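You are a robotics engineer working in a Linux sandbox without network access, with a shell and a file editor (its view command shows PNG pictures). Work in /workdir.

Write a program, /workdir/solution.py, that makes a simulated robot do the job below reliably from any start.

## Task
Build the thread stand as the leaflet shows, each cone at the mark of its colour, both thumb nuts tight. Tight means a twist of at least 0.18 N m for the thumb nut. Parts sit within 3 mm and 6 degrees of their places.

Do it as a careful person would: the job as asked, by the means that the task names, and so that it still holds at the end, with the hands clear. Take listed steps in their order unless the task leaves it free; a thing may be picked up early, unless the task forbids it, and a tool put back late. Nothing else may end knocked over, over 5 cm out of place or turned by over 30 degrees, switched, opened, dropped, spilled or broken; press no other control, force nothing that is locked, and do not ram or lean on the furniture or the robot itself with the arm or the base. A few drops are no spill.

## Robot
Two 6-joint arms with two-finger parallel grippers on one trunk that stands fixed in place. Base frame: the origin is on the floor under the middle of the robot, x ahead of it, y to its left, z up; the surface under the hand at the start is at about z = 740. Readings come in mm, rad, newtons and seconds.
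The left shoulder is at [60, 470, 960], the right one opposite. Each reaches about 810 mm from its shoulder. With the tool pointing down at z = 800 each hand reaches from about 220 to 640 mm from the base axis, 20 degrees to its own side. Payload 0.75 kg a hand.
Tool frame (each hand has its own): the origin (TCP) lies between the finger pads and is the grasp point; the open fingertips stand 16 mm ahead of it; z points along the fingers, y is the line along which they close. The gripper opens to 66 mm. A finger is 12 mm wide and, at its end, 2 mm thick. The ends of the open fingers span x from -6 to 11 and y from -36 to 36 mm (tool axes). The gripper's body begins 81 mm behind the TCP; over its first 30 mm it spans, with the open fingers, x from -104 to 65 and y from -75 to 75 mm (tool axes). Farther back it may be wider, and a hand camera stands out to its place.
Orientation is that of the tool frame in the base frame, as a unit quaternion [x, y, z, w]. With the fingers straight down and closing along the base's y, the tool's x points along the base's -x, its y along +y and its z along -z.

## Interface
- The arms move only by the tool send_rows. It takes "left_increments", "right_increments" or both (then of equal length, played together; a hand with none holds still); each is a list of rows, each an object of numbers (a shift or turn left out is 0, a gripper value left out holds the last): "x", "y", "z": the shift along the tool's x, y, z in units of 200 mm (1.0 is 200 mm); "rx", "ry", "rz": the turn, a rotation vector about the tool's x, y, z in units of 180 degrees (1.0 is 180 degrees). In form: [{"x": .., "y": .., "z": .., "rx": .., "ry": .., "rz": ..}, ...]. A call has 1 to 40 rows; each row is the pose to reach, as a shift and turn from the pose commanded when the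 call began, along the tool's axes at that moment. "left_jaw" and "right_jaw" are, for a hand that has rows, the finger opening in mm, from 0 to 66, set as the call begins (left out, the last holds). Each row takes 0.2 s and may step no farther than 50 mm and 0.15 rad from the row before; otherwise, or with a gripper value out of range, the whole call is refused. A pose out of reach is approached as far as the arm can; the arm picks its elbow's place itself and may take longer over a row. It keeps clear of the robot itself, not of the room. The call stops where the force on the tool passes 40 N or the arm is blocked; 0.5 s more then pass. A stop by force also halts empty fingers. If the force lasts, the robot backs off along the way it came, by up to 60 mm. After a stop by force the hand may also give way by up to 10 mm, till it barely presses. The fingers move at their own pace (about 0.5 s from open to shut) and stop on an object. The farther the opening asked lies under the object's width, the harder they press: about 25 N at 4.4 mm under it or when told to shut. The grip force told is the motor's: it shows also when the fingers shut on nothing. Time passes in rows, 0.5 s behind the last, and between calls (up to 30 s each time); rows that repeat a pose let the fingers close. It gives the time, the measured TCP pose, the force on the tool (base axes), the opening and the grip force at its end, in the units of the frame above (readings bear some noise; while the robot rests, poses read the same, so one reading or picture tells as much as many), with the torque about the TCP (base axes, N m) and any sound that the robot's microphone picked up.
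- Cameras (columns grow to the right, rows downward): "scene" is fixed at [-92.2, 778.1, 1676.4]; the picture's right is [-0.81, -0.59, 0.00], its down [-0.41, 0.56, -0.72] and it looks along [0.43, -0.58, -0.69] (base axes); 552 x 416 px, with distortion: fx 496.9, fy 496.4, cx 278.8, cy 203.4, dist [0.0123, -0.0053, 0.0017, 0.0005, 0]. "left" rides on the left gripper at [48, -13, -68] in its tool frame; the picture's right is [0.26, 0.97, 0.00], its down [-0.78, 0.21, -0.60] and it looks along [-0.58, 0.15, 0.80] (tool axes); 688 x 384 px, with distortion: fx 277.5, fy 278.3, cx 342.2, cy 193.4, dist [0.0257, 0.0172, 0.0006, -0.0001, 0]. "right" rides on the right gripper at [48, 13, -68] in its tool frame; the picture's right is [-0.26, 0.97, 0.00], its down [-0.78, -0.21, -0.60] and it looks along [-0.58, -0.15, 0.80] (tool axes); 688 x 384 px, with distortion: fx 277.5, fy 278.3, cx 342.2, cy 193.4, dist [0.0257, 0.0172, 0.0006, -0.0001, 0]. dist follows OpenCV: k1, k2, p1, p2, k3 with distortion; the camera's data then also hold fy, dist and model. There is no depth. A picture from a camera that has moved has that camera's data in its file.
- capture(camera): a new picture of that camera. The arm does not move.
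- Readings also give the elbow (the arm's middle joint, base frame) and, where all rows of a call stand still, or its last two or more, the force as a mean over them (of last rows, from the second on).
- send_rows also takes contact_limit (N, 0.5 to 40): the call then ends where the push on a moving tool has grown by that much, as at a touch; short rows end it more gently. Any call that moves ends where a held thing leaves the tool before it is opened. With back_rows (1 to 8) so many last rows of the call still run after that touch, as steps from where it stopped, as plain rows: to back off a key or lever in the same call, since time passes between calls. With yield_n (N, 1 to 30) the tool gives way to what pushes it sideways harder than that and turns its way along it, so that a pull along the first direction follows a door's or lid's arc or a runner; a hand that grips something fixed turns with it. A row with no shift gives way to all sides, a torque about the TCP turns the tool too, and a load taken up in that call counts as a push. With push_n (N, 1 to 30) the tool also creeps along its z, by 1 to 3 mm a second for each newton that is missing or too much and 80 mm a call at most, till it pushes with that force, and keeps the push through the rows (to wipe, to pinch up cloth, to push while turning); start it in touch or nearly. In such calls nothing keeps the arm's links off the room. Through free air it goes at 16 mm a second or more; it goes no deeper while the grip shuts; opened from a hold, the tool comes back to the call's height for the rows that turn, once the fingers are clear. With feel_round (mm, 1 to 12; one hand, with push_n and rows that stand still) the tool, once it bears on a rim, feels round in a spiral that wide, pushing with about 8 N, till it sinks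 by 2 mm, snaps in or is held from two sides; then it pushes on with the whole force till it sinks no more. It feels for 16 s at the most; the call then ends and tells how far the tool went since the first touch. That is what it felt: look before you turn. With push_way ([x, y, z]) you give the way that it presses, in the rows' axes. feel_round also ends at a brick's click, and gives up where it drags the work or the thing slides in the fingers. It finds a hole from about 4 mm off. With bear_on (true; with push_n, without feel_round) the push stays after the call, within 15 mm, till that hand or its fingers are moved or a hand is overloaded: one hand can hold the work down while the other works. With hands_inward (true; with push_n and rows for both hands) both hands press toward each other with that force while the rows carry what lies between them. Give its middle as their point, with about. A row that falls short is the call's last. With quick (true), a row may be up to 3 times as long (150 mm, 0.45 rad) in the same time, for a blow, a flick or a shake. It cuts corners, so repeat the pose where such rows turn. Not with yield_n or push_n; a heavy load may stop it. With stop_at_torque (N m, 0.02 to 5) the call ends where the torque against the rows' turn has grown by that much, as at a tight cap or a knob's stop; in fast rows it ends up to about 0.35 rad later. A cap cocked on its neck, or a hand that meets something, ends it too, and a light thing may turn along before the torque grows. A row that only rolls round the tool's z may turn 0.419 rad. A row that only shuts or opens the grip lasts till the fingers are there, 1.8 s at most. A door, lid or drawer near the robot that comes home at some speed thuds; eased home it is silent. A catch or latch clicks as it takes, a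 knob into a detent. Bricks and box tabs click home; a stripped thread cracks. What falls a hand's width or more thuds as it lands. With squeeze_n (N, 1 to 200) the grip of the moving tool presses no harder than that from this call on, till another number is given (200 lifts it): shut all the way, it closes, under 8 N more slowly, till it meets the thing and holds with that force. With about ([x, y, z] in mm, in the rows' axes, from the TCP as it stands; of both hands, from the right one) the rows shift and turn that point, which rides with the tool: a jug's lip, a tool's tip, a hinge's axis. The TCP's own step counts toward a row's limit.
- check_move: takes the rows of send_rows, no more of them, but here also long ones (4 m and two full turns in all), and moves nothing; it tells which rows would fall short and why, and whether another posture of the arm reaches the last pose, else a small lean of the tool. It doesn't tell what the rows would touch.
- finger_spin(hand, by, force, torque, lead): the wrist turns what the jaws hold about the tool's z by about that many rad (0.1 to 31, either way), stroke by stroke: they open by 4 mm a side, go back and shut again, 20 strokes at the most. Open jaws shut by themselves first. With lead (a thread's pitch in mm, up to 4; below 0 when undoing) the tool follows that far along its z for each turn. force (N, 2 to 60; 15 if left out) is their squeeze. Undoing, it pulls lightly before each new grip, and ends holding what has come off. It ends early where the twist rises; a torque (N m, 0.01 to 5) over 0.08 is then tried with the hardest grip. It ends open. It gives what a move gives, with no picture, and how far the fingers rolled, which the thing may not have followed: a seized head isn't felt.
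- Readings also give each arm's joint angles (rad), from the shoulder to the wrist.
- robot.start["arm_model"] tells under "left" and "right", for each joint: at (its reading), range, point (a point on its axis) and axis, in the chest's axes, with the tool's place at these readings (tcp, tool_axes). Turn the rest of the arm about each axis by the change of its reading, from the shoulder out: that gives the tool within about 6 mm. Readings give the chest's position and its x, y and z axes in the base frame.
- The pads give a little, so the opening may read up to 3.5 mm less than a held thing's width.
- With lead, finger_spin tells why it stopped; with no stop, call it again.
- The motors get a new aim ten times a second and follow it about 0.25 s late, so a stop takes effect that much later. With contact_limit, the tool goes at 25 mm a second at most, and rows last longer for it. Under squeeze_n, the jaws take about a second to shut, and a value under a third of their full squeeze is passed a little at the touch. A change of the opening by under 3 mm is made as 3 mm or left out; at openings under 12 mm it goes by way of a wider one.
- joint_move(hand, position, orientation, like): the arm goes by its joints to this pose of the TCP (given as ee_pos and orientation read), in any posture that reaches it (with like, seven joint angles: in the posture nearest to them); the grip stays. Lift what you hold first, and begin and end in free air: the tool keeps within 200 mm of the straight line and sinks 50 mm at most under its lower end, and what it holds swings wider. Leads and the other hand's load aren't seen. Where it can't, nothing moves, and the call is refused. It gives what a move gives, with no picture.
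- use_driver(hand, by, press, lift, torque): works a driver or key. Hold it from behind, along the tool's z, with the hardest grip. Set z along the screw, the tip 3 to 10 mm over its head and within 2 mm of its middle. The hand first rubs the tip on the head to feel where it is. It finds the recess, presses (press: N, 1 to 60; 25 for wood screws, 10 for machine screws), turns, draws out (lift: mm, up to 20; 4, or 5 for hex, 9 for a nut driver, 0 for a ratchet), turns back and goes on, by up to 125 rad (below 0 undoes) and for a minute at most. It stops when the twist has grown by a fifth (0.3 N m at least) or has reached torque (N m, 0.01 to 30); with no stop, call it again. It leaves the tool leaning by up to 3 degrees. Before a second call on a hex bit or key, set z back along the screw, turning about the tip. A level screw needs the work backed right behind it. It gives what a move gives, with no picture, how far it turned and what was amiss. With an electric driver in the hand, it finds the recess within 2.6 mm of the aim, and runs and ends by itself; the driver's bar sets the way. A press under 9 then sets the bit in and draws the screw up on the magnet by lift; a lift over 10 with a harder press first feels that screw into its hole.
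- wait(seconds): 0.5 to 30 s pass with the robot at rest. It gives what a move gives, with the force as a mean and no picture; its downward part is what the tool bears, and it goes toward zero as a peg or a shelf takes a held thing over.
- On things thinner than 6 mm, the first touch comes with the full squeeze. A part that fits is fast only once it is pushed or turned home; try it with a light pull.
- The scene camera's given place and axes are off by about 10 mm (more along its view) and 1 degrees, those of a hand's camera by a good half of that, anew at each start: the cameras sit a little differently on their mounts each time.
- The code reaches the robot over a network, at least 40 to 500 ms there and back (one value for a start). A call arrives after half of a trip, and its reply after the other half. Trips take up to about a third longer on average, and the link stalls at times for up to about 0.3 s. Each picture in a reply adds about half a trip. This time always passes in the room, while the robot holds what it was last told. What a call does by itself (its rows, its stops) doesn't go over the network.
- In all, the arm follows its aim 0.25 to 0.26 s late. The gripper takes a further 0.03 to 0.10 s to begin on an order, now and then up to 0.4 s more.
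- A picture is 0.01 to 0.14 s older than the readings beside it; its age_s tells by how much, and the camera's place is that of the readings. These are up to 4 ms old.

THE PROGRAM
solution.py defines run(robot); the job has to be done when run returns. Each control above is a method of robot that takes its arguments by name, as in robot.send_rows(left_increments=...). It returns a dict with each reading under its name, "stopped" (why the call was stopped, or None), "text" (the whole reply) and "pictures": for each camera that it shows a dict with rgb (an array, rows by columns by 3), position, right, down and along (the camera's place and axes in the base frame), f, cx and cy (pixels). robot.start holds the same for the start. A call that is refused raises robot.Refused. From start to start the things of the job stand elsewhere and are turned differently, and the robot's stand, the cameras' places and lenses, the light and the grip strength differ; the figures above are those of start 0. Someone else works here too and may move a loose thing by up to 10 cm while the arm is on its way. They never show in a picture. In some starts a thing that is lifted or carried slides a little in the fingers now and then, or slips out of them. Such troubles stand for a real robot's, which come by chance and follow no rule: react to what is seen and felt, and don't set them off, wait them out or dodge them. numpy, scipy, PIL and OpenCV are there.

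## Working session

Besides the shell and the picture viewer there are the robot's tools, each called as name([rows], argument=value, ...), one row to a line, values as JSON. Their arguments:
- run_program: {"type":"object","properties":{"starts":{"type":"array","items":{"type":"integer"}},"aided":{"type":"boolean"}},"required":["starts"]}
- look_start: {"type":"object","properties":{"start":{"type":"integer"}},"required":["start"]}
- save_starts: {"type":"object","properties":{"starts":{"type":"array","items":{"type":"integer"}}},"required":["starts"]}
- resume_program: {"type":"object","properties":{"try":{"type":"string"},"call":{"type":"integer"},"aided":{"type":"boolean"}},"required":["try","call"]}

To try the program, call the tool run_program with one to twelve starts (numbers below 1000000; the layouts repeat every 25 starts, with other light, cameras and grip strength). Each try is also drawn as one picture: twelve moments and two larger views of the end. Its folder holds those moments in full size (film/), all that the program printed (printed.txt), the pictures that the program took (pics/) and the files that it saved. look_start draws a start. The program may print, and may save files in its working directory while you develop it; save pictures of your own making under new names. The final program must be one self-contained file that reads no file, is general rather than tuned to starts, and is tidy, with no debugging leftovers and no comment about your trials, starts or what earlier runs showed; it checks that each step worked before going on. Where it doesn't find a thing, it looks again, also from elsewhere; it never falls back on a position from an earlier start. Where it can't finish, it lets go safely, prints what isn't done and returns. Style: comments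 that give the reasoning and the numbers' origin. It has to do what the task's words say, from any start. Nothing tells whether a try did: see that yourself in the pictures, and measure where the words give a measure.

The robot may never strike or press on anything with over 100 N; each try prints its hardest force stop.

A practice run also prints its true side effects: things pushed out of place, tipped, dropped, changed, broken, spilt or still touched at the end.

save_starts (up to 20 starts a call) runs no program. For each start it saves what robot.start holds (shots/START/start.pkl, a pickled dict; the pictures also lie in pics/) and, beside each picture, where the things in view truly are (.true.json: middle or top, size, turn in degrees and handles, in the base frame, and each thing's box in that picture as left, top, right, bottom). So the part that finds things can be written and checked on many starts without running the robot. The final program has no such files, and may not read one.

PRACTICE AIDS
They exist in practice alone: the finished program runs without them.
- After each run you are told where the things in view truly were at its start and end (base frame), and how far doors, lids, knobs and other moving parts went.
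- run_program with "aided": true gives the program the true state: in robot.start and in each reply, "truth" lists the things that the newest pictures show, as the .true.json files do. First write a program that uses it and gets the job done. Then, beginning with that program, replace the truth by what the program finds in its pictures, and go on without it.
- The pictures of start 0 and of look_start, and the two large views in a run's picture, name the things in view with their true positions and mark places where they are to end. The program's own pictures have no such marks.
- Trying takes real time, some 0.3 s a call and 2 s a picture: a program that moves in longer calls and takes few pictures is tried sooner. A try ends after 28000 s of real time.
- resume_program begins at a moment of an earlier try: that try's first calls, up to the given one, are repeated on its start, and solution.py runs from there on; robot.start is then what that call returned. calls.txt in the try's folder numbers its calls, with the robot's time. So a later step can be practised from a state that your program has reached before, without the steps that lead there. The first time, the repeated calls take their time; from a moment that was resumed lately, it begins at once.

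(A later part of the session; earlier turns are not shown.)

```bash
        part, middle = place.part, place.kind.high[2] / 2 * UP
        for slant in (60, 45, 70):
            shot = self.inspect(apply(part.pose, part.kind.outline[::5] * (1.3, 1, 1) + 3 * UP),
                                150 + 1.2 * part.kind.high.max(), slant)
            if shot and part in shot.fits:
                off = inverse(place.pose) @ part.pose
                return np.linalg.norm(apply(off, middle) - middle) < 2.4 and tilt_of(off) < 4.5 * DEG
        self.lose(part)
        raise Trouble(f"{place.name} is not seen on its place")

    def finish(self, place):
        """Checks a part that has been put on.  One that sits badly is taken up and put on again,
        twice at most: if it then still looks the same, the fault is likelier in the measuring."""
        if place.kind is NUT:
            self.tighten(place.part)
        if self.seated(place) or place.faults == 2:
            place.done, self.setbacks = True, 0
            return
        place.faults += 1
        again = place.kind is not NUT and self.direct([place.part], [place])
        if again:
            self.fetch(*again)

    def fetch(self, move, place):
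        if place is self.span:      # the hand will not see both studs while it holds the bar
            for tip in place.points(POST_TOP):
                self.inspect([tip + 3 * UP], 190, 50, [move.arm])
        self.goals = [place, place]
        self.pick(move)

    def advance(self):
        """Takes the next action, going by the state of things alone."""
        loaded, places = [arm for arm in self.arms if arm.load], self.open_places()
        if not self.surveyed:
            self.survey()
            self.surveyed = True
        if not loaded or self.foot.lost:
            self.seek()
        if loaded:
            self.put(loaded[0], self.goals.pop() if self.goals and not self.foot.lost else self.refuge(loaded[0]))
        elif self.foot.lost:
            raise Trouble("the foot is not found")
        elif any(place.part for place in places):
            self.finish(next(place for place in places if place.part))
        else:
            found = self.next_move(places)
            if not found:
                raise Trouble(f"no way is found to bring {places[0].name}")
            self.fetch(*found)

    def withdraw(self, arm):
        """After a setback: takes stock of the fingers, and leaves the way the hand came in."""
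        if arm.dropped():
            part, arm.load = arm.load, None
            under = [place for place in self.open_places() if place.kind is part.kind and not place.part
                     and np.linalg.norm((part.pose - place.pose)[:2, 3]) < 4]
            if under:
                self.seat(part, under[0])
            else:
                self.lose(part)
        if not arm.load and arm.gap < arm.opening - 3:
            arm.set_jaw(arm.opening)
        if arm.way_out is not None:
            goal, arm.way_out = pose(arm.way_out, arm.pose[:3, :3]), None
            arm.glide(goal, 5, free=False)
            self.look(arm)

    def attempt(self, action, *arguments):
        """Runs an action, and gets the hands clear if it fails."""
        try:
            action(*arguments)
        except (Trouble, self.left.robot.Refused) as trouble:
            print(f"Setback: {trouble}")
            self.setbacks += 1
            for arm in self.arms:
                with contextlib.suppress(Trouble, arm.robot.Refused):
                    self.withdraw(arm)

    def build(self):
        for _ in range(MOST_ACTIONS):
            if self.open_places() and self.setbacks < MOST_SETBACKS:
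                self.attempt(self.advance)
        for arm in self.arms * 3:
            if arm.load:
                self.attempt(lambda: self.put(arm, self.refuge(arm)))
            self.attempt(self.park, arm)
        left = [place.name for place in self.places if not place.done]
        print("Not done: " + ", ".join(left) if left else "The thread stand is built and both thumb nuts are tight.")
        for place in self.places:
            if place.done and place.faults == 2:
                print(f"It is not certain that {place.name} sits right.")


def run(robot):
    Job(robot).build()
E
cat > /tmp/ed2.py <<'E'
exec(open('/workdir/tools/sub.py').read())
sub('tools/devrun.py',
("_wrap(Arm,'set_jaw'","""def _follow_b(arm,path,free=True,hold=0):
    if len(path)==1 and hold: return arm.q.copy(),path[0]-arm.q
def _follow(arm,r,c,path,free=True,hold=0):
    if c and _INTAP: say(f'      trim asked {(c[1]*1000).round(1)} got {((arm.q-c[0])*1000).round(1)}')
    if _INTIGHT and not free: say(f'      turn n{len(path)} T {arm.torque[2]:.2f} F {arm.force} g{arm.gap}')
_INTAP=[]; _INTIGHT=[]
_wrap(Arm,'follow',before=_follow_b,after=_follow)
def _tap(arm,r,c,goal,point,within): _INTAP.clear(); say(f'   {_tag()} TAP beside {r} ended {arm.miss(goal,point)} F {arm.force}')
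_wrap(Arm,'tap',before=lambda *a:_INTAP.append(1),after=_tap)
_wrap(Hunt,'failed',before=lambda s,o: say('   FAILED',np.array(o).ravel()))
_wrap(Handler,'tighten',before=lambda s,n:(_INTIGHT.append(1),say(f'{_tag()} TIGHTEN')),after=lambda *a:_INTIGHT.clear())
_wrap(Handler,'stroke',after=lambda s,r,c,*a: say('   stroke',len(r),'lean',180-tilt_of(r[0])/DEG))
def _seated(s,r,c,place):
    off=inverse(place.pose)@place.part.pose; m=place.kind.high[2]/2*UP; say(f'{_tag()} SEATED {place.name} {r} off {apply(off,m)-m} tilt {tilt_of(off)/DEG:.1f}')
_wrap(Job,'seated',after=_seated)
_wrap(Job,'cone_for',after=lambda s,r,c,place: say('   COLOURS marks',[s.foot.colour(k) for k in range(3)],'cones',[c.colour() for c in s.of(CONE)],'chosen',r.colour()))
_wrap(World,'lose',before=lambda s,p: say('   LOSE',p.kind.name))
_wrap(Job,'withdraw',before=lambda s,arm: arm is s.left and (_INTAP.clear(),_INTIGHT.clear(),say(f'{_tag()} SETBACK',sys.exc_info()[1])))
_wrap(Arm,'set_jaw'"""))
sub('tools/offplan.py',('HOLDS[part.kind].lift','part.lift'),
("        T=pl.pose@w.facing(arm,pl); tag+=go(w,arm,raised(T@m.grip,pl.rise+22)); arm.load=None; part.stand(T,spread()); arm.q=arm.joints(backed(T@m.grip,APPROACH))\n        if pl.parent: pl.part=part; s+=' '+tag",
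"        w.face(arm,pl); T=pl.pose; G=T@inverse(part.local); tag+=go(w,arm,raised(G,pl.rise+22)); arm.load=None; part.stand(T,spread()); arm.q=arm.joints(backed(G,APPROACH))\n        if pl.parent: pl.part=part; part.place=pl; pl.done=True; s+=' '+tag"),
("places[0].part=p; continue","places[0].part=p; p.place=places[0]; p.place.done=True; continue"),
("    for a in w.arms: a.q=","    for p in w.of(POST): p.lift=RACK_LIFT\n    for a in w.arms: a.q="))
E
python /tmp/ed2.py; tools/mk.sh; OMP_NUM_THREADS=1 python tools/offplan.py 9 3 0
```

```text
2189 lines
9: dR30:13 dR30:12 (dR30:12@287,-125) dL30:12 hL25:14 hL25:14 (hR35:11@293,-115) hL25:12 (nR10:13@283,-75) pL45:11 pL35:12 cL30:9 cL30:11 cL20:10 bL10:13 nL0:14 nR10:13 19s [ 0.1 23.6] [ 0.4 38. ]
3: dR30:14 dL30:12 dR50:2 hL25:14 hL25:12 hL25:12 (nL20:12@353,-105) pL35:13 pL35:13 cL30:10 cL20:10 cL20:10 bL10:13 nL20:12 nR20:12 14s [ 0.1 23.1] [ 0.4 38. ]
0: dR30:14 dR30:12 (dR30:12@287,-175) dL30:12 hL25:12 hL20:10 (cL30:11!ROUTE@563,15) hL25:12 (nR30:9@353,-155) pL45:10 pL35:12 cL20:9 cL30:11 cL20:10 bL10:13 nR10:13 (nR20:7@333,75) nL0:13 28s [ 0.1 23.5] [ 0.5 43. ]
```

run_program(starts=[9,1,2,5,6,7], aided=true)

```text
start 9: the program ran to its end; ended at 1010 s after 663 calls; force stops 0; side effects: creel cone1 is still touched; picture: runs/017_start9/film.png
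truly, at the start (base frame, mm): thread stand foot middle [429.0, 72.0, 797.0], turned -88.0 degrees; square post middle [546.0, 217.0, 866.0], turned -55.0 degrees; square post middle [595.0, 252.0, 866.0], turned -55.0 degrees; cone dish middle [340.0, -226.0, 750.0], turned 95.0 degrees; cone holder middle [590.0, 91.0, 757.0], turned 167.0 degrees; binding thread cone middle [619.0, 352.0, 824.0], turned -169.0 degrees; cone dish middle [475.0, -224.0, 750.0], turned -90.0 degrees; cone holder middle [604.0, -42.0, 757.0], turned 108.0 degrees; binding thread cone middle [303.0, 452.0, 824.0], turned -178.0 degrees; cone dish middle [621.0, -259.0, 750.0], turned 31.0 degrees; cone holder middle [555.0, 23.0, 757.0], turned -144.0 degrees; binding thread cone middle [429.0, 358.0, 824.0], turned 14.0 degrees; thread guide bar middle [318.0, 137.0, 758.0], turned -90.0 degrees; thumb nut middle [537.0, -68.0, 749.0], turned 120.0 degrees; thumb nut middle [582.0, -137.0, 749.0], turned 122.0 degrees; bar rest middle [318.0, 137.0, 747.0], turned -90.0 degrees
truly, at the end (base frame, mm): thread stand foot middle [429.0, 72.0, 797.0], turned -88.0 degrees; square post middle [434.0, -115.0, 874.0], turned -178.0 degrees; square post middle [424.0, 259.0, 874.0], turned 2.0 degrees; cone dish middle [426.0, 182.0, 766.0], turned -53.0 degrees; cone holder middle [429.0, 72.0, 794.0], turned 163.0 degrees; binding thread cone middle [619.0, 352.0, 824.0], turned -169.0 degrees; cone dish middle [432.0, -39.0, 766.0], turned 108.0 degrees; cone holder middle [426.0, 182.0, 794.0], turned 155.0 degrees; binding thread cone middle [227.0, 561.0, 1022.0], turned -151.0 degrees; cone dish middle [429.0, 71.0, 766.0], turned 48.0 degrees; binding thread cone middle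 [432.0, -39.0, 843.0], turned 1.0 degrees; thread guide bar middle [318.0, 137.0, 758.0], turned -90.0 degrees; thumb nut middle [537.0, -68.0, 749.0], turned 120.0 degrees; thumb nut middle [260.0, -43.0, 749.0], turned -28.0 degrees; chain divider middle [370.0, -390.0, 755.0], turned -85.0 degrees; knurled nut middle [320.0, 565.0, 750.0], turned -90.0 degrees
Setback: the thumb nut does not go down
Setback: the thumb nut does not go down
Setback: the thumb nut does not go down
Setback: the thumb nut does not go down
Setback: the thumb nut does not go down
Setback: the thumb nut does not go down
Setback: the left arm was stopped: stopped in row 6 (left hand): the held thing left the tool; the commanded pose is now the measured one
Setback: the cone does not go down
Setback: the cone does not go down
Setback: the cone does not go down
Setback: the cone does not go down
Setback: the cone does not go down
Setback: the cone does not go down
Setback: the cone does not go down
Setback: the cone does not go down
Setback: the cone does not go down
Setback: the cone does not go down
Setback: the cone does not go down
Setback: the cone does not go down
Not done: the middle cone, the left cone, the guide bar, the left thumb nut, the right thumb nut
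calls 663 sim 1010 real 1651 cpu 79

start 1: the program ran to its end; ended at 1502 s after 888 calls; force stops 0; side effects: none; picture: runs/017_start1/film.png
truly, at the start (base frame, mm): thread stand foot middle [448.0, 104.0, 797.0], turned -91.0 degrees; square post middle [550.0, 303.0, 866.0], turned -90.0 degrees; square post middle [610.0, 303.0, 866.0], turned -90.0 degrees; cone dish middle [312.0, -195.0, 750.0], turned 51.0 degrees; cone holder middle [559.0, 103.0, 757.0], turned -8.0 degrees; binding thread cone middle [604.0, 399.0, 824.0], turned -84.0 degrees; cone dish middle [497.0, -173.0, 750.0], turned -88.0 degrees; cone holder middle [587.0, 180.0, 757.0], turned -175.0 degrees; binding thread cone middle [313.0, 411.0, 824.0], turned 136.0 degrees; cone dish middle [690.0, -244.0, 750.0], turned 95.0 degrees; cone holder middle [610.0, 98.0, 757.0], turned 67.0 degrees; binding thread cone middle [453.0, 406.0, 824.0], turned 3.0 degrees; thread guide bar middle [316.0, 116.0, 758.0], turned -78.0 degrees; thumb nut middle [549.0, -10.0, 749.0], turned -81.0 degrees; thumb nut middle [588.0, -212.0, 749.0], turned 104.0 degrees; chain divider middle [430.0, -340.0, 755.0], turned -88.0 degrees
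truly, at the end (base frame, mm): thread stand foot middle [448.0, 104.0, 797.0], turned -91.0 degrees; square post middle [446.0, -83.0, 875.0], turned 177.0 degrees; square post middle [450.0, 291.0, 875.0], turned -93.0 degrees; binding thread cone middle [450.0, 214.0, 843.0], turned -55.0 degrees; cone dish middle [449.0, 214.0, 766.0], turned -9.0 degrees; binding thread cone middle [447.0, 104.0, 843.0], turned 109.0 degrees; cone dish middle [447.0, -6.0, 766.0], turned 139.0 degrees; binding thread cone middle [447.0, -5.0, 843.0], turned -25.0 degrees; thread guide bar middle [449.0, 103.0, 975.0], turned -91.0 degrees; thumb nut middle [446.0, -83.0, 988.0], turned -155.0 degrees; thumb nut middle [450.0, 291.0, 988.0], turned 118.0 degrees; chain divider middle [370.0, -340.0, 755.0], turned -85.0 degrees; chain divider middle [430.0, -340.0, 755.0], turned -88.0 degrees; scrap tray middle [445.0, 553.0, 755.0], turned -90.0 degrees; chain divider middle [490.0, -340.0, 755.0], turned -98.0 degrees; crossbar middle [550.0, -447.0, 747.0], turned -87.0 degrees
The thread stand is built and both thumb nuts are tight.
calls 888 sim 1502 real 2697 cpu 68

start 2: the program ran to its end; ended at 1534 s after 936 calls; force stops 0; side effects: none; picture: runs/017_start2/film.png
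truly, at the start (base frame, mm): thread stand foot middle [435.0, 118.0, 797.0], turned -88.0 degrees; square post middle [550.0, 303.0, 866.0], turned -90.0 degrees; square post middle [610.0, 303.0, 866.0], turned -90.0 degrees; cone dish middle [300.0, -193.0, 750.0], turned 140.0 degrees; cone holder middle [550.0, 183.0, 757.0], turned 167.0 degrees; binding thread cone middle [654.0, 403.0, 824.0], turned 17.0 degrees; cone dish middle [484.0, -193.0, 750.0], turned 95.0 degrees; cone holder middle [610.0, 148.0, 757.0], turned 177.0 degrees; binding thread cone middle [315.0, 416.0, 824.0], turned 66.0 degrees; cone dish middle [699.0, -199.0, 750.0], turned -127.0 degrees; cone holder middle [538.0, 2.0, 757.0], turned 35.0 degrees; binding thread cone middle [485.0, 419.0, 824.0], turned 17.0 degrees; thread guide bar middle [305.0, 117.0, 758.0], turned -93.0 degrees; thumb nut middle [569.0, 80.0, 749.0], turned 41.0 degrees; thumb nut middle [562.0, -56.0, 749.0], turned -143.0 degrees; chain divider middle [370.0, -340.0, 755.0], turned -85.0 degrees
truly, at the end (base frame, mm): thread stand foot middle [435.0, 118.0, 797.0], turned -88.0 degrees; square post middle [441.0, -69.0, 874.0], turned 179.0 degrees; square post middle [430.0, 305.0, 874.0], turned -91.0 degrees; cone dish middle [435.0, 117.0, 766.0], turned -84.0 degrees; binding thread cone middle [432.0, 228.0, 843.0], turned 36.0 degrees; cone dish middle [432.0, 228.0, 766.0], turned -69.0 degrees; binding thread cone middle [436.0, 117.0, 843.0], turned 37.0 degrees; cone dish middle [439.0, 8.0, 766.0], turned -111.0 degrees; binding thread cone middle [438.0, 9.0, 843.0], turned -15.0 degrees; thread guide bar middle [436.0, 118.0, 975.0], turned -88.0 degrees; thumb nut middle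 [441.0, -69.0, 988.0], turned -17.0 degrees; thumb nut middle [430.0, 304.0, 988.0], turned -122.0 degrees; chain divider middle [370.0, -340.0, 755.0], turned -85.0 degrees; knurled nut middle [320.0, 615.0, 750.0], turned -90.0 degrees; toothed pulley middle [320.0, 695.0, 750.0], turned -90.0 degrees; chain divider middle [430.0, -340.0, 755.0], turned -88.0 degrees
Setback: the colours of cones and marks are not all seen
The thread stand is built and both thumb nuts are tight.
calls 936 sim 1534 real 2697 cpu 72

start 5: the program ran to its end; ended at 631 s after 290 calls; force stops 0; side effects: none; picture: runs/017_start5/film.png
truly, at the start (base frame, mm): thread stand foot middle [444.0, 115.0, 797.0], turned -87.0 degrees; square post middle [550.0, 303.0, 866.0], turned -90.0 degrees; square post middle [610.0, 303.0, 866.0], turned -90.0 degrees; cone dish middle [324.0, -191.0, 750.0], turned -91.0 degrees; cone holder middle [574.0, 250.0, 757.0], turned -87.0 degrees; binding thread cone middle [687.0, 415.0, 824.0], turned -15.0 degrees; cone dish middle [469.0, -165.0, 750.0], turned -92.0 degrees; cone holder middle [548.0, 113.0, 757.0], turned 85.0 degrees; binding thread cone middle [307.0, 387.0, 824.0], turned -83.0 degrees; cone dish middle [616.0, -199.0, 750.0], turned -77.0 degrees; cone holder middle [607.0, 134.0, 757.0], turned -69.0 degrees; binding thread cone middle [447.0, 416.0, 824.0], turned 101.0 degrees; thread guide bar middle [323.0, 116.0, 758.0], turned -91.0 degrees; thumb nut middle [552.0, 38.0, 749.0], turned -98.0 degrees; thumb nut middle [607.0, 35.0, 749.0], turned 29.0 degrees; toothed pulley middle [320.0, 695.0, 750.0], turned -90.0 degrees
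truly, at the end (base frame, mm): thread stand foot middle [443.0, 115.0, 797.0], turned -87.0 degrees; square post middle [550.0, 303.0, 866.0], turned -90.0 degrees; square post middle [610.0, 303.0, 866.0], turned -90.0 degrees; cone dish middle [443.0, 114.0, 766.0], turned 64.0 degrees; cone holder middle [449.0, 4.0, 794.0], turned -180.0 degrees; binding thread cone middle [687.0, 415.0, 824.0], turned -15.0 degrees; cone dish middle [437.0, 224.0, 766.0], turned -30.0 degrees; cone holder middle [514.0, 223.0, 753.0], turned -29.0 degrees; binding thread cone middle [307.0, 387.0, 824.0], turned -83.0 degrees; cone dish middle [449.0, 5.0, 766.0], turned -55.0 degrees; cone holder middle [444.0, 114.0, 794.0], turned -81.0 degrees; binding thread cone middle [447.0, 416.0, 824.0], turned 101.0 degrees; thread guide bar middle [323.0, 116.0, 758.0], turned -91.0 degrees; thumb nut middle [552.0, 38.0, 749.0], turned -98.0 degrees; thumb nut middle [607.0, 35.0, 749.0], turned 29.0 degrees; chain divider middle [370.0, -340.0, 755.0], turned -85.0 degrees
Setback: the dish has been moved
Setback: the left arm was stopped: stopped in row 5 (left hand): the held thing left the tool; the commanded pose is now the measured one
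Setback: no way is found to bring the left holder
Setback: no way is found to bring the left holder
Setback: no way is found to bring the left holder
Setback: no way is found to bring the left holder
Setback: no way is found to bring the left holder
Setback: no way is found to bring the left holder
Setback: no way is found to bring the left holder
Setback: no way is found to bring the left holder
Setback: no way is found to bring the left holder
Setback: no way is found to bring the left holder
Not done: the left holder, the right post, the left post, the right cone, the middle cone, the left cone, the guide bar, the left thumb nut, the right thumb nut
calls 290 sim 631 real 880 cpu 57

start 6: the program ran to its end; ended at 1348 s after 871 calls; force stops 0; side effects: none; picture: runs/017_start6/film.png
truly, at the start (base frame, mm): thread stand foot middle [423.0, 106.0, 797.0], turned -90.0 degrees; square post middle [548.0, 285.0, 866.0], turned -83.0 degrees; square post middle [608.0, 293.0, 866.0], turned -83.0 degrees; cone dish middle [327.0, -178.0, 750.0], turned -101.0 degrees; cone holder middle [523.0, 175.0, 757.0], turned -22.0 degrees; binding thread cone middle [672.0, 408.0, 824.0], turned -58.0 degrees; cone dish middle [475.0, -174.0, 750.0], turned -90.0 degrees; cone holder middle [565.0, 12.0, 757.0], turned -95.0 degrees; binding thread cone middle [309.0, 437.0, 824.0], turned -17.0 degrees; cone dish middle [659.0, -254.0, 750.0], turned -103.0 degrees; cone holder middle [605.0, 111.0, 757.0], turned -99.0 degrees; binding thread cone middle [473.0, 401.0, 824.0], turned 118.0 degrees; thread guide bar middle [310.0, 135.0, 758.0], turned -82.0 degrees; thumb nut middle [540.0, -88.0, 749.0], turned -161.0 degrees;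 thumb nut middle [604.0, -81.0, 749.0], turned -35.0 degrees; bar rest middle [310.0, 135.0, 747.0], turned -82.0 degrees
truly, at the end (base frame, mm): thread stand foot middle [423.0, 106.0, 797.0], turned -90.0 degrees; square post middle [423.0, -81.0, 875.0], turned 177.0 degrees; square post middle [422.0, 293.0, 875.0], turned -92.0 degrees; cone dish middle [423.0, -5.0, 766.0], turned 63.0 degrees; binding thread cone middle [423.0, 216.0, 843.0], turned -44.0 degrees; binding thread cone middle [424.0, 106.0, 843.0], turned -62.0 degrees; cone dish middle [423.0, 106.0, 766.0], turned -43.0 degrees; binding thread cone middle [425.0, -5.0, 843.0], turned 73.0 degrees; thread guide bar middle [423.0, 106.0, 975.0], turned -90.0 degrees; thumb nut middle [422.0, 293.0, 988.0], turned -117.0 degrees; thumb nut middle [423.0, -81.0, 988.0], turned -52.0 degrees; chain divider middle [370.0, -340.0, 755.0], turned -85.0 degrees; knurled nut middle [320.0, 615.0, 750.0], turned -90.0 degrees; chain divider middle [430.0, -340.0, 755.0], turned -88.0 degrees; scrap tray middle [445.0, 553.0, 755.0], turned -90.0 degrees; chain divider middle [490.0, -340.0, 755.0], turned -98.0 degrees
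The thread stand is built and both thumb nuts are tight.
calls 871 sim 1348 real 2404 cpu 63

start 7: the program ran to its end; ended at 804 s after 453 calls; force stops 0; side effects: none; picture: runs/017_start7/film.png
truly, at the start (base frame, mm): thread stand foot middle [450.0, 168.0, 797.0], turned -90.0 degrees; square post middle [550.0, 353.0, 866.0], turned -90.0 degrees; square post middle [610.0, 353.0, 866.0], turned -90.0 degrees; cone dish middle [324.0, -135.0, 750.0], turned 85.0 degrees; cone holder middle [605.0, 119.0, 757.0], turned 155.0 degrees; binding thread cone middle [592.0, 457.0, 824.0], turned -107.0 degrees; cone dish middle [471.0, -149.0, 750.0], turned -88.0 degrees; cone holder middle [597.0, 206.0, 757.0], turned -7.0 degrees; binding thread cone middle [316.0, 460.0, 824.0], turned 70.0 degrees; cone dish middle [638.0, -141.0, 750.0], turned -96.0 degrees; cone holder middle [275.0, -34.0, 757.0], turned 156.0 degrees; binding thread cone middle [445.0, 462.0, 824.0], turned 7.0 degrees; thread guide bar middle [338.0, 167.0, 758.0], turned -88.0 degrees; thumb nut middle [554.0, 67.0, 749.0], turned 2.0 degrees; thumb nut middle [567.0, 13.0, 749.0], turned -120.0 degrees; chain divider middle [370.0, -290.0, 755.0], turned -85.0 degrees
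truly, at the end (base frame, mm): thread stand foot middle [450.0, 168.0, 797.0], turned -90.0 degrees; square post middle [450.0, -19.0, 874.0], turned -180.0 degrees; square post middle [450.0, 355.0, 874.0], turned -90.0 degrees; cone dish middle [450.0, 278.0, 766.0], turned -47.0 degrees; binding thread cone middle [592.0, 457.0, 824.0], turned -107.0 degrees; cone dish middle [450.0, 168.0, 766.0], turned -20.0 degrees; cone holder middle [449.0, 168.0, 794.0], turned -36.0 degrees; binding thread cone middle [336.0, 391.0, 833.0], turned 62.0 degrees; cone dish middle [449.0, 58.0, 766.0], turned -62.0 degrees; cone holder middle [450.0, 278.0, 794.0], turned -174.0 degrees; binding thread cone middle [451.0, 57.0, 843.0], turned -38.0 degrees; thread guide bar middle [338.0, 167.0, 758.0], turned -88.0 degrees; thumb nut middle [354.0, -100.0, 749.0], turned -13.0 degrees; thumb nut middle [414.0, -129.0, 749.0], turned -135.0 degrees; chain divider middle [370.0, -290.0, 755.0], turned -85.0 degrees; knurled nut middle [320.0, 665.0, 750.0], turned -90.0 degrees
Setback: the dish has been moved
Setback: the left arm was stopped: stopped in row 8 (left hand): the held thing left the tool; the commanded pose is now the measured one
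Setback: the colours of cones and marks are not all seen
Setback: the foot is not found
Setback: the colours of cones and marks are not all seen
Setback: the colours of cones and marks are not all seen
Setback: the colours of cones and marks are not all seen
Setback: the colours of cones and marks are not all seen
Setback: the colours of cones and marks are not all seen
Setback: the colours of cones and marks are not all seen
Setback: the colours of cones and marks are not all seen
Not done: the middle cone, the left cone, the guide bar, the left thumb nut, the right thumb nut
calls 453 sim 804 real 1185 cpu 66
```

```bash
cd /workdir; for s in 9 5 7; do echo "=== $s"; grep -n -B14 -A16 "SETBACK the left arm was stopped" runs/017_start$s/log.txt | cut -c1-210; done
```

```text
=== 9
566-  #485 t760 l look cpu 0.1: foot[89/17]
567-  #486 t762 l travel [280. 450. 922.] miss [ 0.69  1.23 -0.03] cpu 0.0 dur 2.6
568-  #487 t762 l look cpu 0.1: foot[84/11]
569-   #488 t764 l glide z147.1 miss [0.19 1.44 0.66] rot [-0.13  0.3  -0.2 ] F [ 0.8 -0.2  2.2] g65.8 lag [  6  -1 -11  -5  14  11] 
570-  #489 t764 l look cpu 0.1: foot[89/7]
571-   #490 t766 l glide z134.6 miss [-0.53 -0.18 -0.85] rot [-0.07  0.27 -0.15] F [-0.5  0.   2. ] g65.8 lag [  4   2 -10  -1  10   2] 
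572-   #491 t767 l glide z129.9 miss [-0.52  0.57 -1.62] rot [-0.08  0.14  0.05] F [-0.2  0.   2. ] g65.8 lag [ 2  4 -7  0  5  2] 
573-   #492 t768 l glide z129.9 miss [1.23 1.08 0.23] rot [ 0.15 -0.21  0.13] F [ 0.4  0.3 -2.1] g65.8 lag [ 16  25  13 -12  -6  25] 
574-   #493 t770 l jaw (0,) -> 46.9 f32.4 F [ 0.5 -0.2  0.7]
575-   #494 t772 l glide z25.0 miss [ 0.87 -2.04 -1.02] rot [ 0.28 -0.12  0.3 ] F [ 0.8 -0.1 -4.1] g46.9 lag [ 11  27  16 -12 -10  19] 
576-  #495 t772 l look cpu 0.1: foot[92/10] cone*[54/20][1.  0.1 0.3][ 0.  -0.5 -0. ]
577-== checkpoint 495
578-#495 t772 PUT the middle cone at [424.  71. 759.]
579-   #496 send_rows: stopped in row 6 (left hand): the held thing left the tool; the commanded pose is now the measured one ['stopped in row 6 (left hand): the held thing left the tool; the commanded pose is 
580:#496 t774 SETBACK the left arm was stopped: stopped in row 6 (left hand): the held thing left the tool; the commanded pose is now the measured one
581-   LOSE cone
582-   #498 t776 l jaw (66.0,) -> 66.0 f0.1 F [ 0.8 -0.5 -1.1]
583-== checkpoint 498
584-  #499 t780 l travel [318. 370. 953.] miss [ 0.95 -0.3   1.31] cpu 0.1 dur 4.1
585-  #500 t780 l look cpu 0.1: foot[89/6] cone[75/25][-21.9  14.7 -95.9][  0.2   0.7 -46.1]
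586-  #501 t785 l travel [308. 315. 903.] miss [ 1.21 -2.11  2.23] cpu 0.1 dur 4.3
587-  #502 t785 l look cpu 0.0:
588-   COLOURS marks [array([83.63, 20.47, 13.6 ], dtype=float32), array([155.41, 110.97,  17.1 ], dtype=float32), array([25.04, 20.67, 15.72], dtype=float32)] cones [array([108.2 ,  30.05,  26.23], dtype=float
589-#502 t785 PICK cone at [310. 427. 740.] by left lean 20 score 9.4
590-  #503 t791 l travel [ 264.  440. 1006.] miss [ 0.15 -0.16 -0.82] cpu 0.1 dur 6.6
591-  #504 t791 l look cpu 0.2: foot[74/31]
592-  #505 t794 l travel [294. 432. 922.] miss [-0.92 -2.41 -0.6 ] cpu 0.0 dur 2.6
593-  #506 t794 l look cpu 0.2: foot[85/17]
594-   #507 t796 l glide z147.1 miss [-1.12  0.86  1.25] rot [-0.11  0.09 -0.14] F [0.1 0.6 1.9] g66.0 lag [-6 -8 -5  7 15 -9] 
595-  #508 t796 l look cpu 0.1: foot[78/14]
596-   #509 t798 l glide z134.6 miss [0.02 0.49 0.39] rot [ 0.15 -0.18  0.2 ] F [0.2 0.4 1.8] g66.0 lag [ 2 -5 -5 -6  8 11] 
=== 5
180-  #159 t314 l travel [496. 142. 892.] miss [-1.33  0.66 -1.02] cpu 0.1 dur 3.8
181-  #160 t314 l look cpu 0.2: foot[76/12] post [86/8][-3.6  0.5 -0. ][ 0.   0.  -0.7] post[82/10][ 0.7 -1.  -0. ][0.2 0.2 1.4] leafl[79/7][-1.4 -0.1  0. ][0.  0.  0.2]
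182-  #161 t318 l travel [529. 123. 810.] miss [-0.06  0.41  0.33] cpu 0.1 dur 3.6
183-  #162 t318 l look cpu 0.1: foot[95/5]
184-   #163 t320 l glide z37.0 miss [-1.18  0.92 -1.22] rot [-0.04  0.26 -0.13] F [-2.7  3.2  0. ] g45.5 lag [-1  7 13 -2  7 -5] 
185-  #164 t320 l look cpu 0.1:
186-   #165 t322 l glide z24.9 miss [-0.71  0.15 -0.59] rot [-0.07  0.14 -0.07] F [-2.7  2.   1.7] g45.5 lag [-3  7 12  4  8 -9] 
187-   #166 t323 l glide z20.4 miss [ 0.96 -0.59  0.43] rot [ 0.06 -0.21  0.39] F [-1.7  1.9  1.3] g45.5 lag [-2  8  9  2  6  0] 
188-   #167 t325 l jaw (0,) -> 27.9 f31.9 F [-2.5  2.2  0.1]
189-   #168 t326 l glide z25.0 miss [-1.01  1.1  -1.68] rot [-0.12  0.28  0.15] F [ 1.  -0.8 -2.2] g27.9 lag [-1 52  6  6  0 -5] 
190-  #169 t326 l look cpu 0.1: holde*[85/26][ 0.1 -0.1  0.3][ 0.  -0.3 -0. ]
191-== checkpoint 169
192-#169 t326 PUT the right holder at [451.   2. 777.]
193-   #170 send_rows: stopped in row 5 (left hand): the held thing left the tool; the commanded pose is now the measured one ['stopped in row 5 (left hand): the held thing left the tool; the commanded pose is 
194:#170 t329 SETBACK the left arm was stopped: stopped in row 5 (left hand): the held thing left the tool; the commanded pose is now the measured one
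195-   LOSE holder
196-   #172 t331 l jaw (46,) -> 45.8 f0.1 F [-0.4  0.6 -0.3]
197-== checkpoint 172
198-  #173 t338 l travel [ 250.  560. 1060.] miss [-0.41  1.05  0.84] cpu 0.2 dur 6.5
199-  #174 t341 r travel [ 261. -212.  929.] miss [-2.62 -1.87 -4.08] cpu 0.1 dur 3.5
200-   #175 t342 r jaw (66.0,) -> 66.0 f0.2 F [-0.8 -0.4  1. ]
201-  #176 t342 r look cpu 0.4: foot[74/62] post [75/10][ 1.4  0.  -0. ][0.  0.  0.3]
202-  #177 t346 r travel [ 250. -400. 1040.] miss [ 1.74 -0.34  1.14] cpu 0.1 dur 3.9
203-  #178 t352 l travel [487. 212. 920.] miss [-0.8  -0.34 -0.96] cpu 0.1 dur 5.7
204-   #179 t353 l jaw (66.0,) -> 65.8 f0.0 F [-1.7  0.7  0.5]
205-  #180 t353 l look cpu 0.4: foot[83/18] leafl[99/7][-2.9 -1.9  0. ][-0.  -0.  -0.3]
206-  #181 t357 l travel [477. 147. 938.] miss [ 0.05  0.23 -0.12] cpu 0.1 dur 3.5
207-  #182 t357 l look cpu 0.3: foot[88/29]
208-  #183 t364 l travel [ 250.  560. 1060.] miss [-0.24  0.26 -0.4 ] cpu 0.2 dur 6.7
209-  #184 t368 r travel [369. -54. 944.] miss [2.27 0.71 0.49] cpu 0.1 dur 4.8
210-  #185 t368 r look cpu 0.4: foot[75/66] post [76/11][ 0.8  0.  -0. ][0.  0.  0.1] leafl[95/7][0.  1.6 0. ][-0.  -0.   0.3]
=== 7
449-  #378 t604 l travel [ 265.  463. 1006.] miss [ 0.66 -1.37 -0.12] cpu 0.2 dur 6.5
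450-  #379 t604 l look cpu 0.2: foot[71/25]
451-  #380 t607 l travel [296. 463. 922.] miss [-0.24  0.56 -1.5 ] cpu 0.0 dur 2.7
452-  #381 t607 l look cpu 0.2: foot[81/17]
453-   #382 t609 l glide z147.1 miss [-0.5   0.75  0.44] rot [-0.21 -0.08 -0.27] F [ 0.4 -0.1  1.7] g65.5 lag [ -9  -6  -2  12   7 -11] 
454-  #383 t609 l look cpu 0.1: foot[82/14]
455-   #384 t610 l glide z134.6 miss [-0.78  0.44 -0.6 ] rot [-0.32 -0.06 -0.47] F [-0.5  1.1  2.2] g65.5 lag [-13  -5   1  26   3 -36] 
456-   #385 t612 l glide z129.9 miss [-0.43  0.31 -0.77] rot [ 0.21  0.05 -0.32] F [-2.7 -0.6  0.4] g65.5 lag [ -7  -3  12   7   2 -11] 
457-   #386 t613 l jaw (0,) -> 43.7 f33.1 F [-1.3 -0.8  0.4]
458-   #387 t615 l glide z25.0 miss [-2.72  0.6  -0.94] rot [ 0.08  0.36 -0.05] F [ 0.3 -1.  -4.4] g43.7 lag [ 0 25 14 -1  3  0] 
459-  #388 t615 l look cpu 0.1: foot[82/15] cone*[60/20][0.9 0.7 0.2][ 0.3 -0.4 -0.1]
460-== checkpoint 388
461-#388 t615 PUT the middle cone at [445. 171. 759.]
462-   #389 send_rows: stopped in row 8 (left hand): the held thing left the tool; the commanded pose is now the measured one ['stopped in row 8 (left hand): the held thing left the tool; the commanded pose is 
463:#389 t618 SETBACK the left arm was stopped: stopped in row 8 (left hand): the held thing left the tool; the commanded pose is now the measured one
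464-   LOSE cone
465-   #391 t620 l jaw (66.0,) -> 66.0 f0.0 F [ 0.5  0.2 -0.9]
466-== checkpoint 391
467-  #392 t625 l travel [544. 370. 952.] miss [-1.03  1.74  0.15] cpu 0.1 dur 5.2
468-  #393 t625 l look cpu 0.1: leafl[64/6][-2. -0.  0.][-0.  -0.   0.1]
469-  #394 t630 l travel [ 250.  560. 1060.] miss [0.37 0.83 0.85] cpu 0.1 dur 4.9
470-  #395 t634 r travel [ 460. -235.  953.] miss [-0.57  1.46 -0.78] cpu 0.1 dur 4.3
471-  #396 t634 r look cpu 0.3: foot[92/25] cone[55/15][   3.5   48.6 -128.9][ 0.3  0.  -5.3]
472-  #397 t639 r travel [ 250. -400. 1040.] miss [ 0.48  0.14 -0.77] cpu 0.1 dur 4.4
473-  #398 t642 l travel [321. 508. 924.] miss [-0.84 -0.98  0.51] cpu 0.1 dur 3.6
474-   LOSE cone
475-  #399 t642 l look cpu 0.4: foot[80/31] cone[16/31]MISSLOST post [92/5][-6.3  0.7 -0. ][-0.  -0.  -0.4] holde[17/26]MISS leafl[96/6][ 0.1 -1.   0. ][-0. -0. -0.]
476-#399 t642 SETBACK the colours of cones and marks are not all seen
477-== checkpoint 399
478-  #400 t647 l travel [ 250.  560. 1060.] miss [-0.52  0.48  0.77] cpu 0.1 dur 4.4
479-  #401 t651 r travel [ 364. -127.  954.] miss [-2.37 -0.83 -1.91] cpu 0.1 dur 4.2
```

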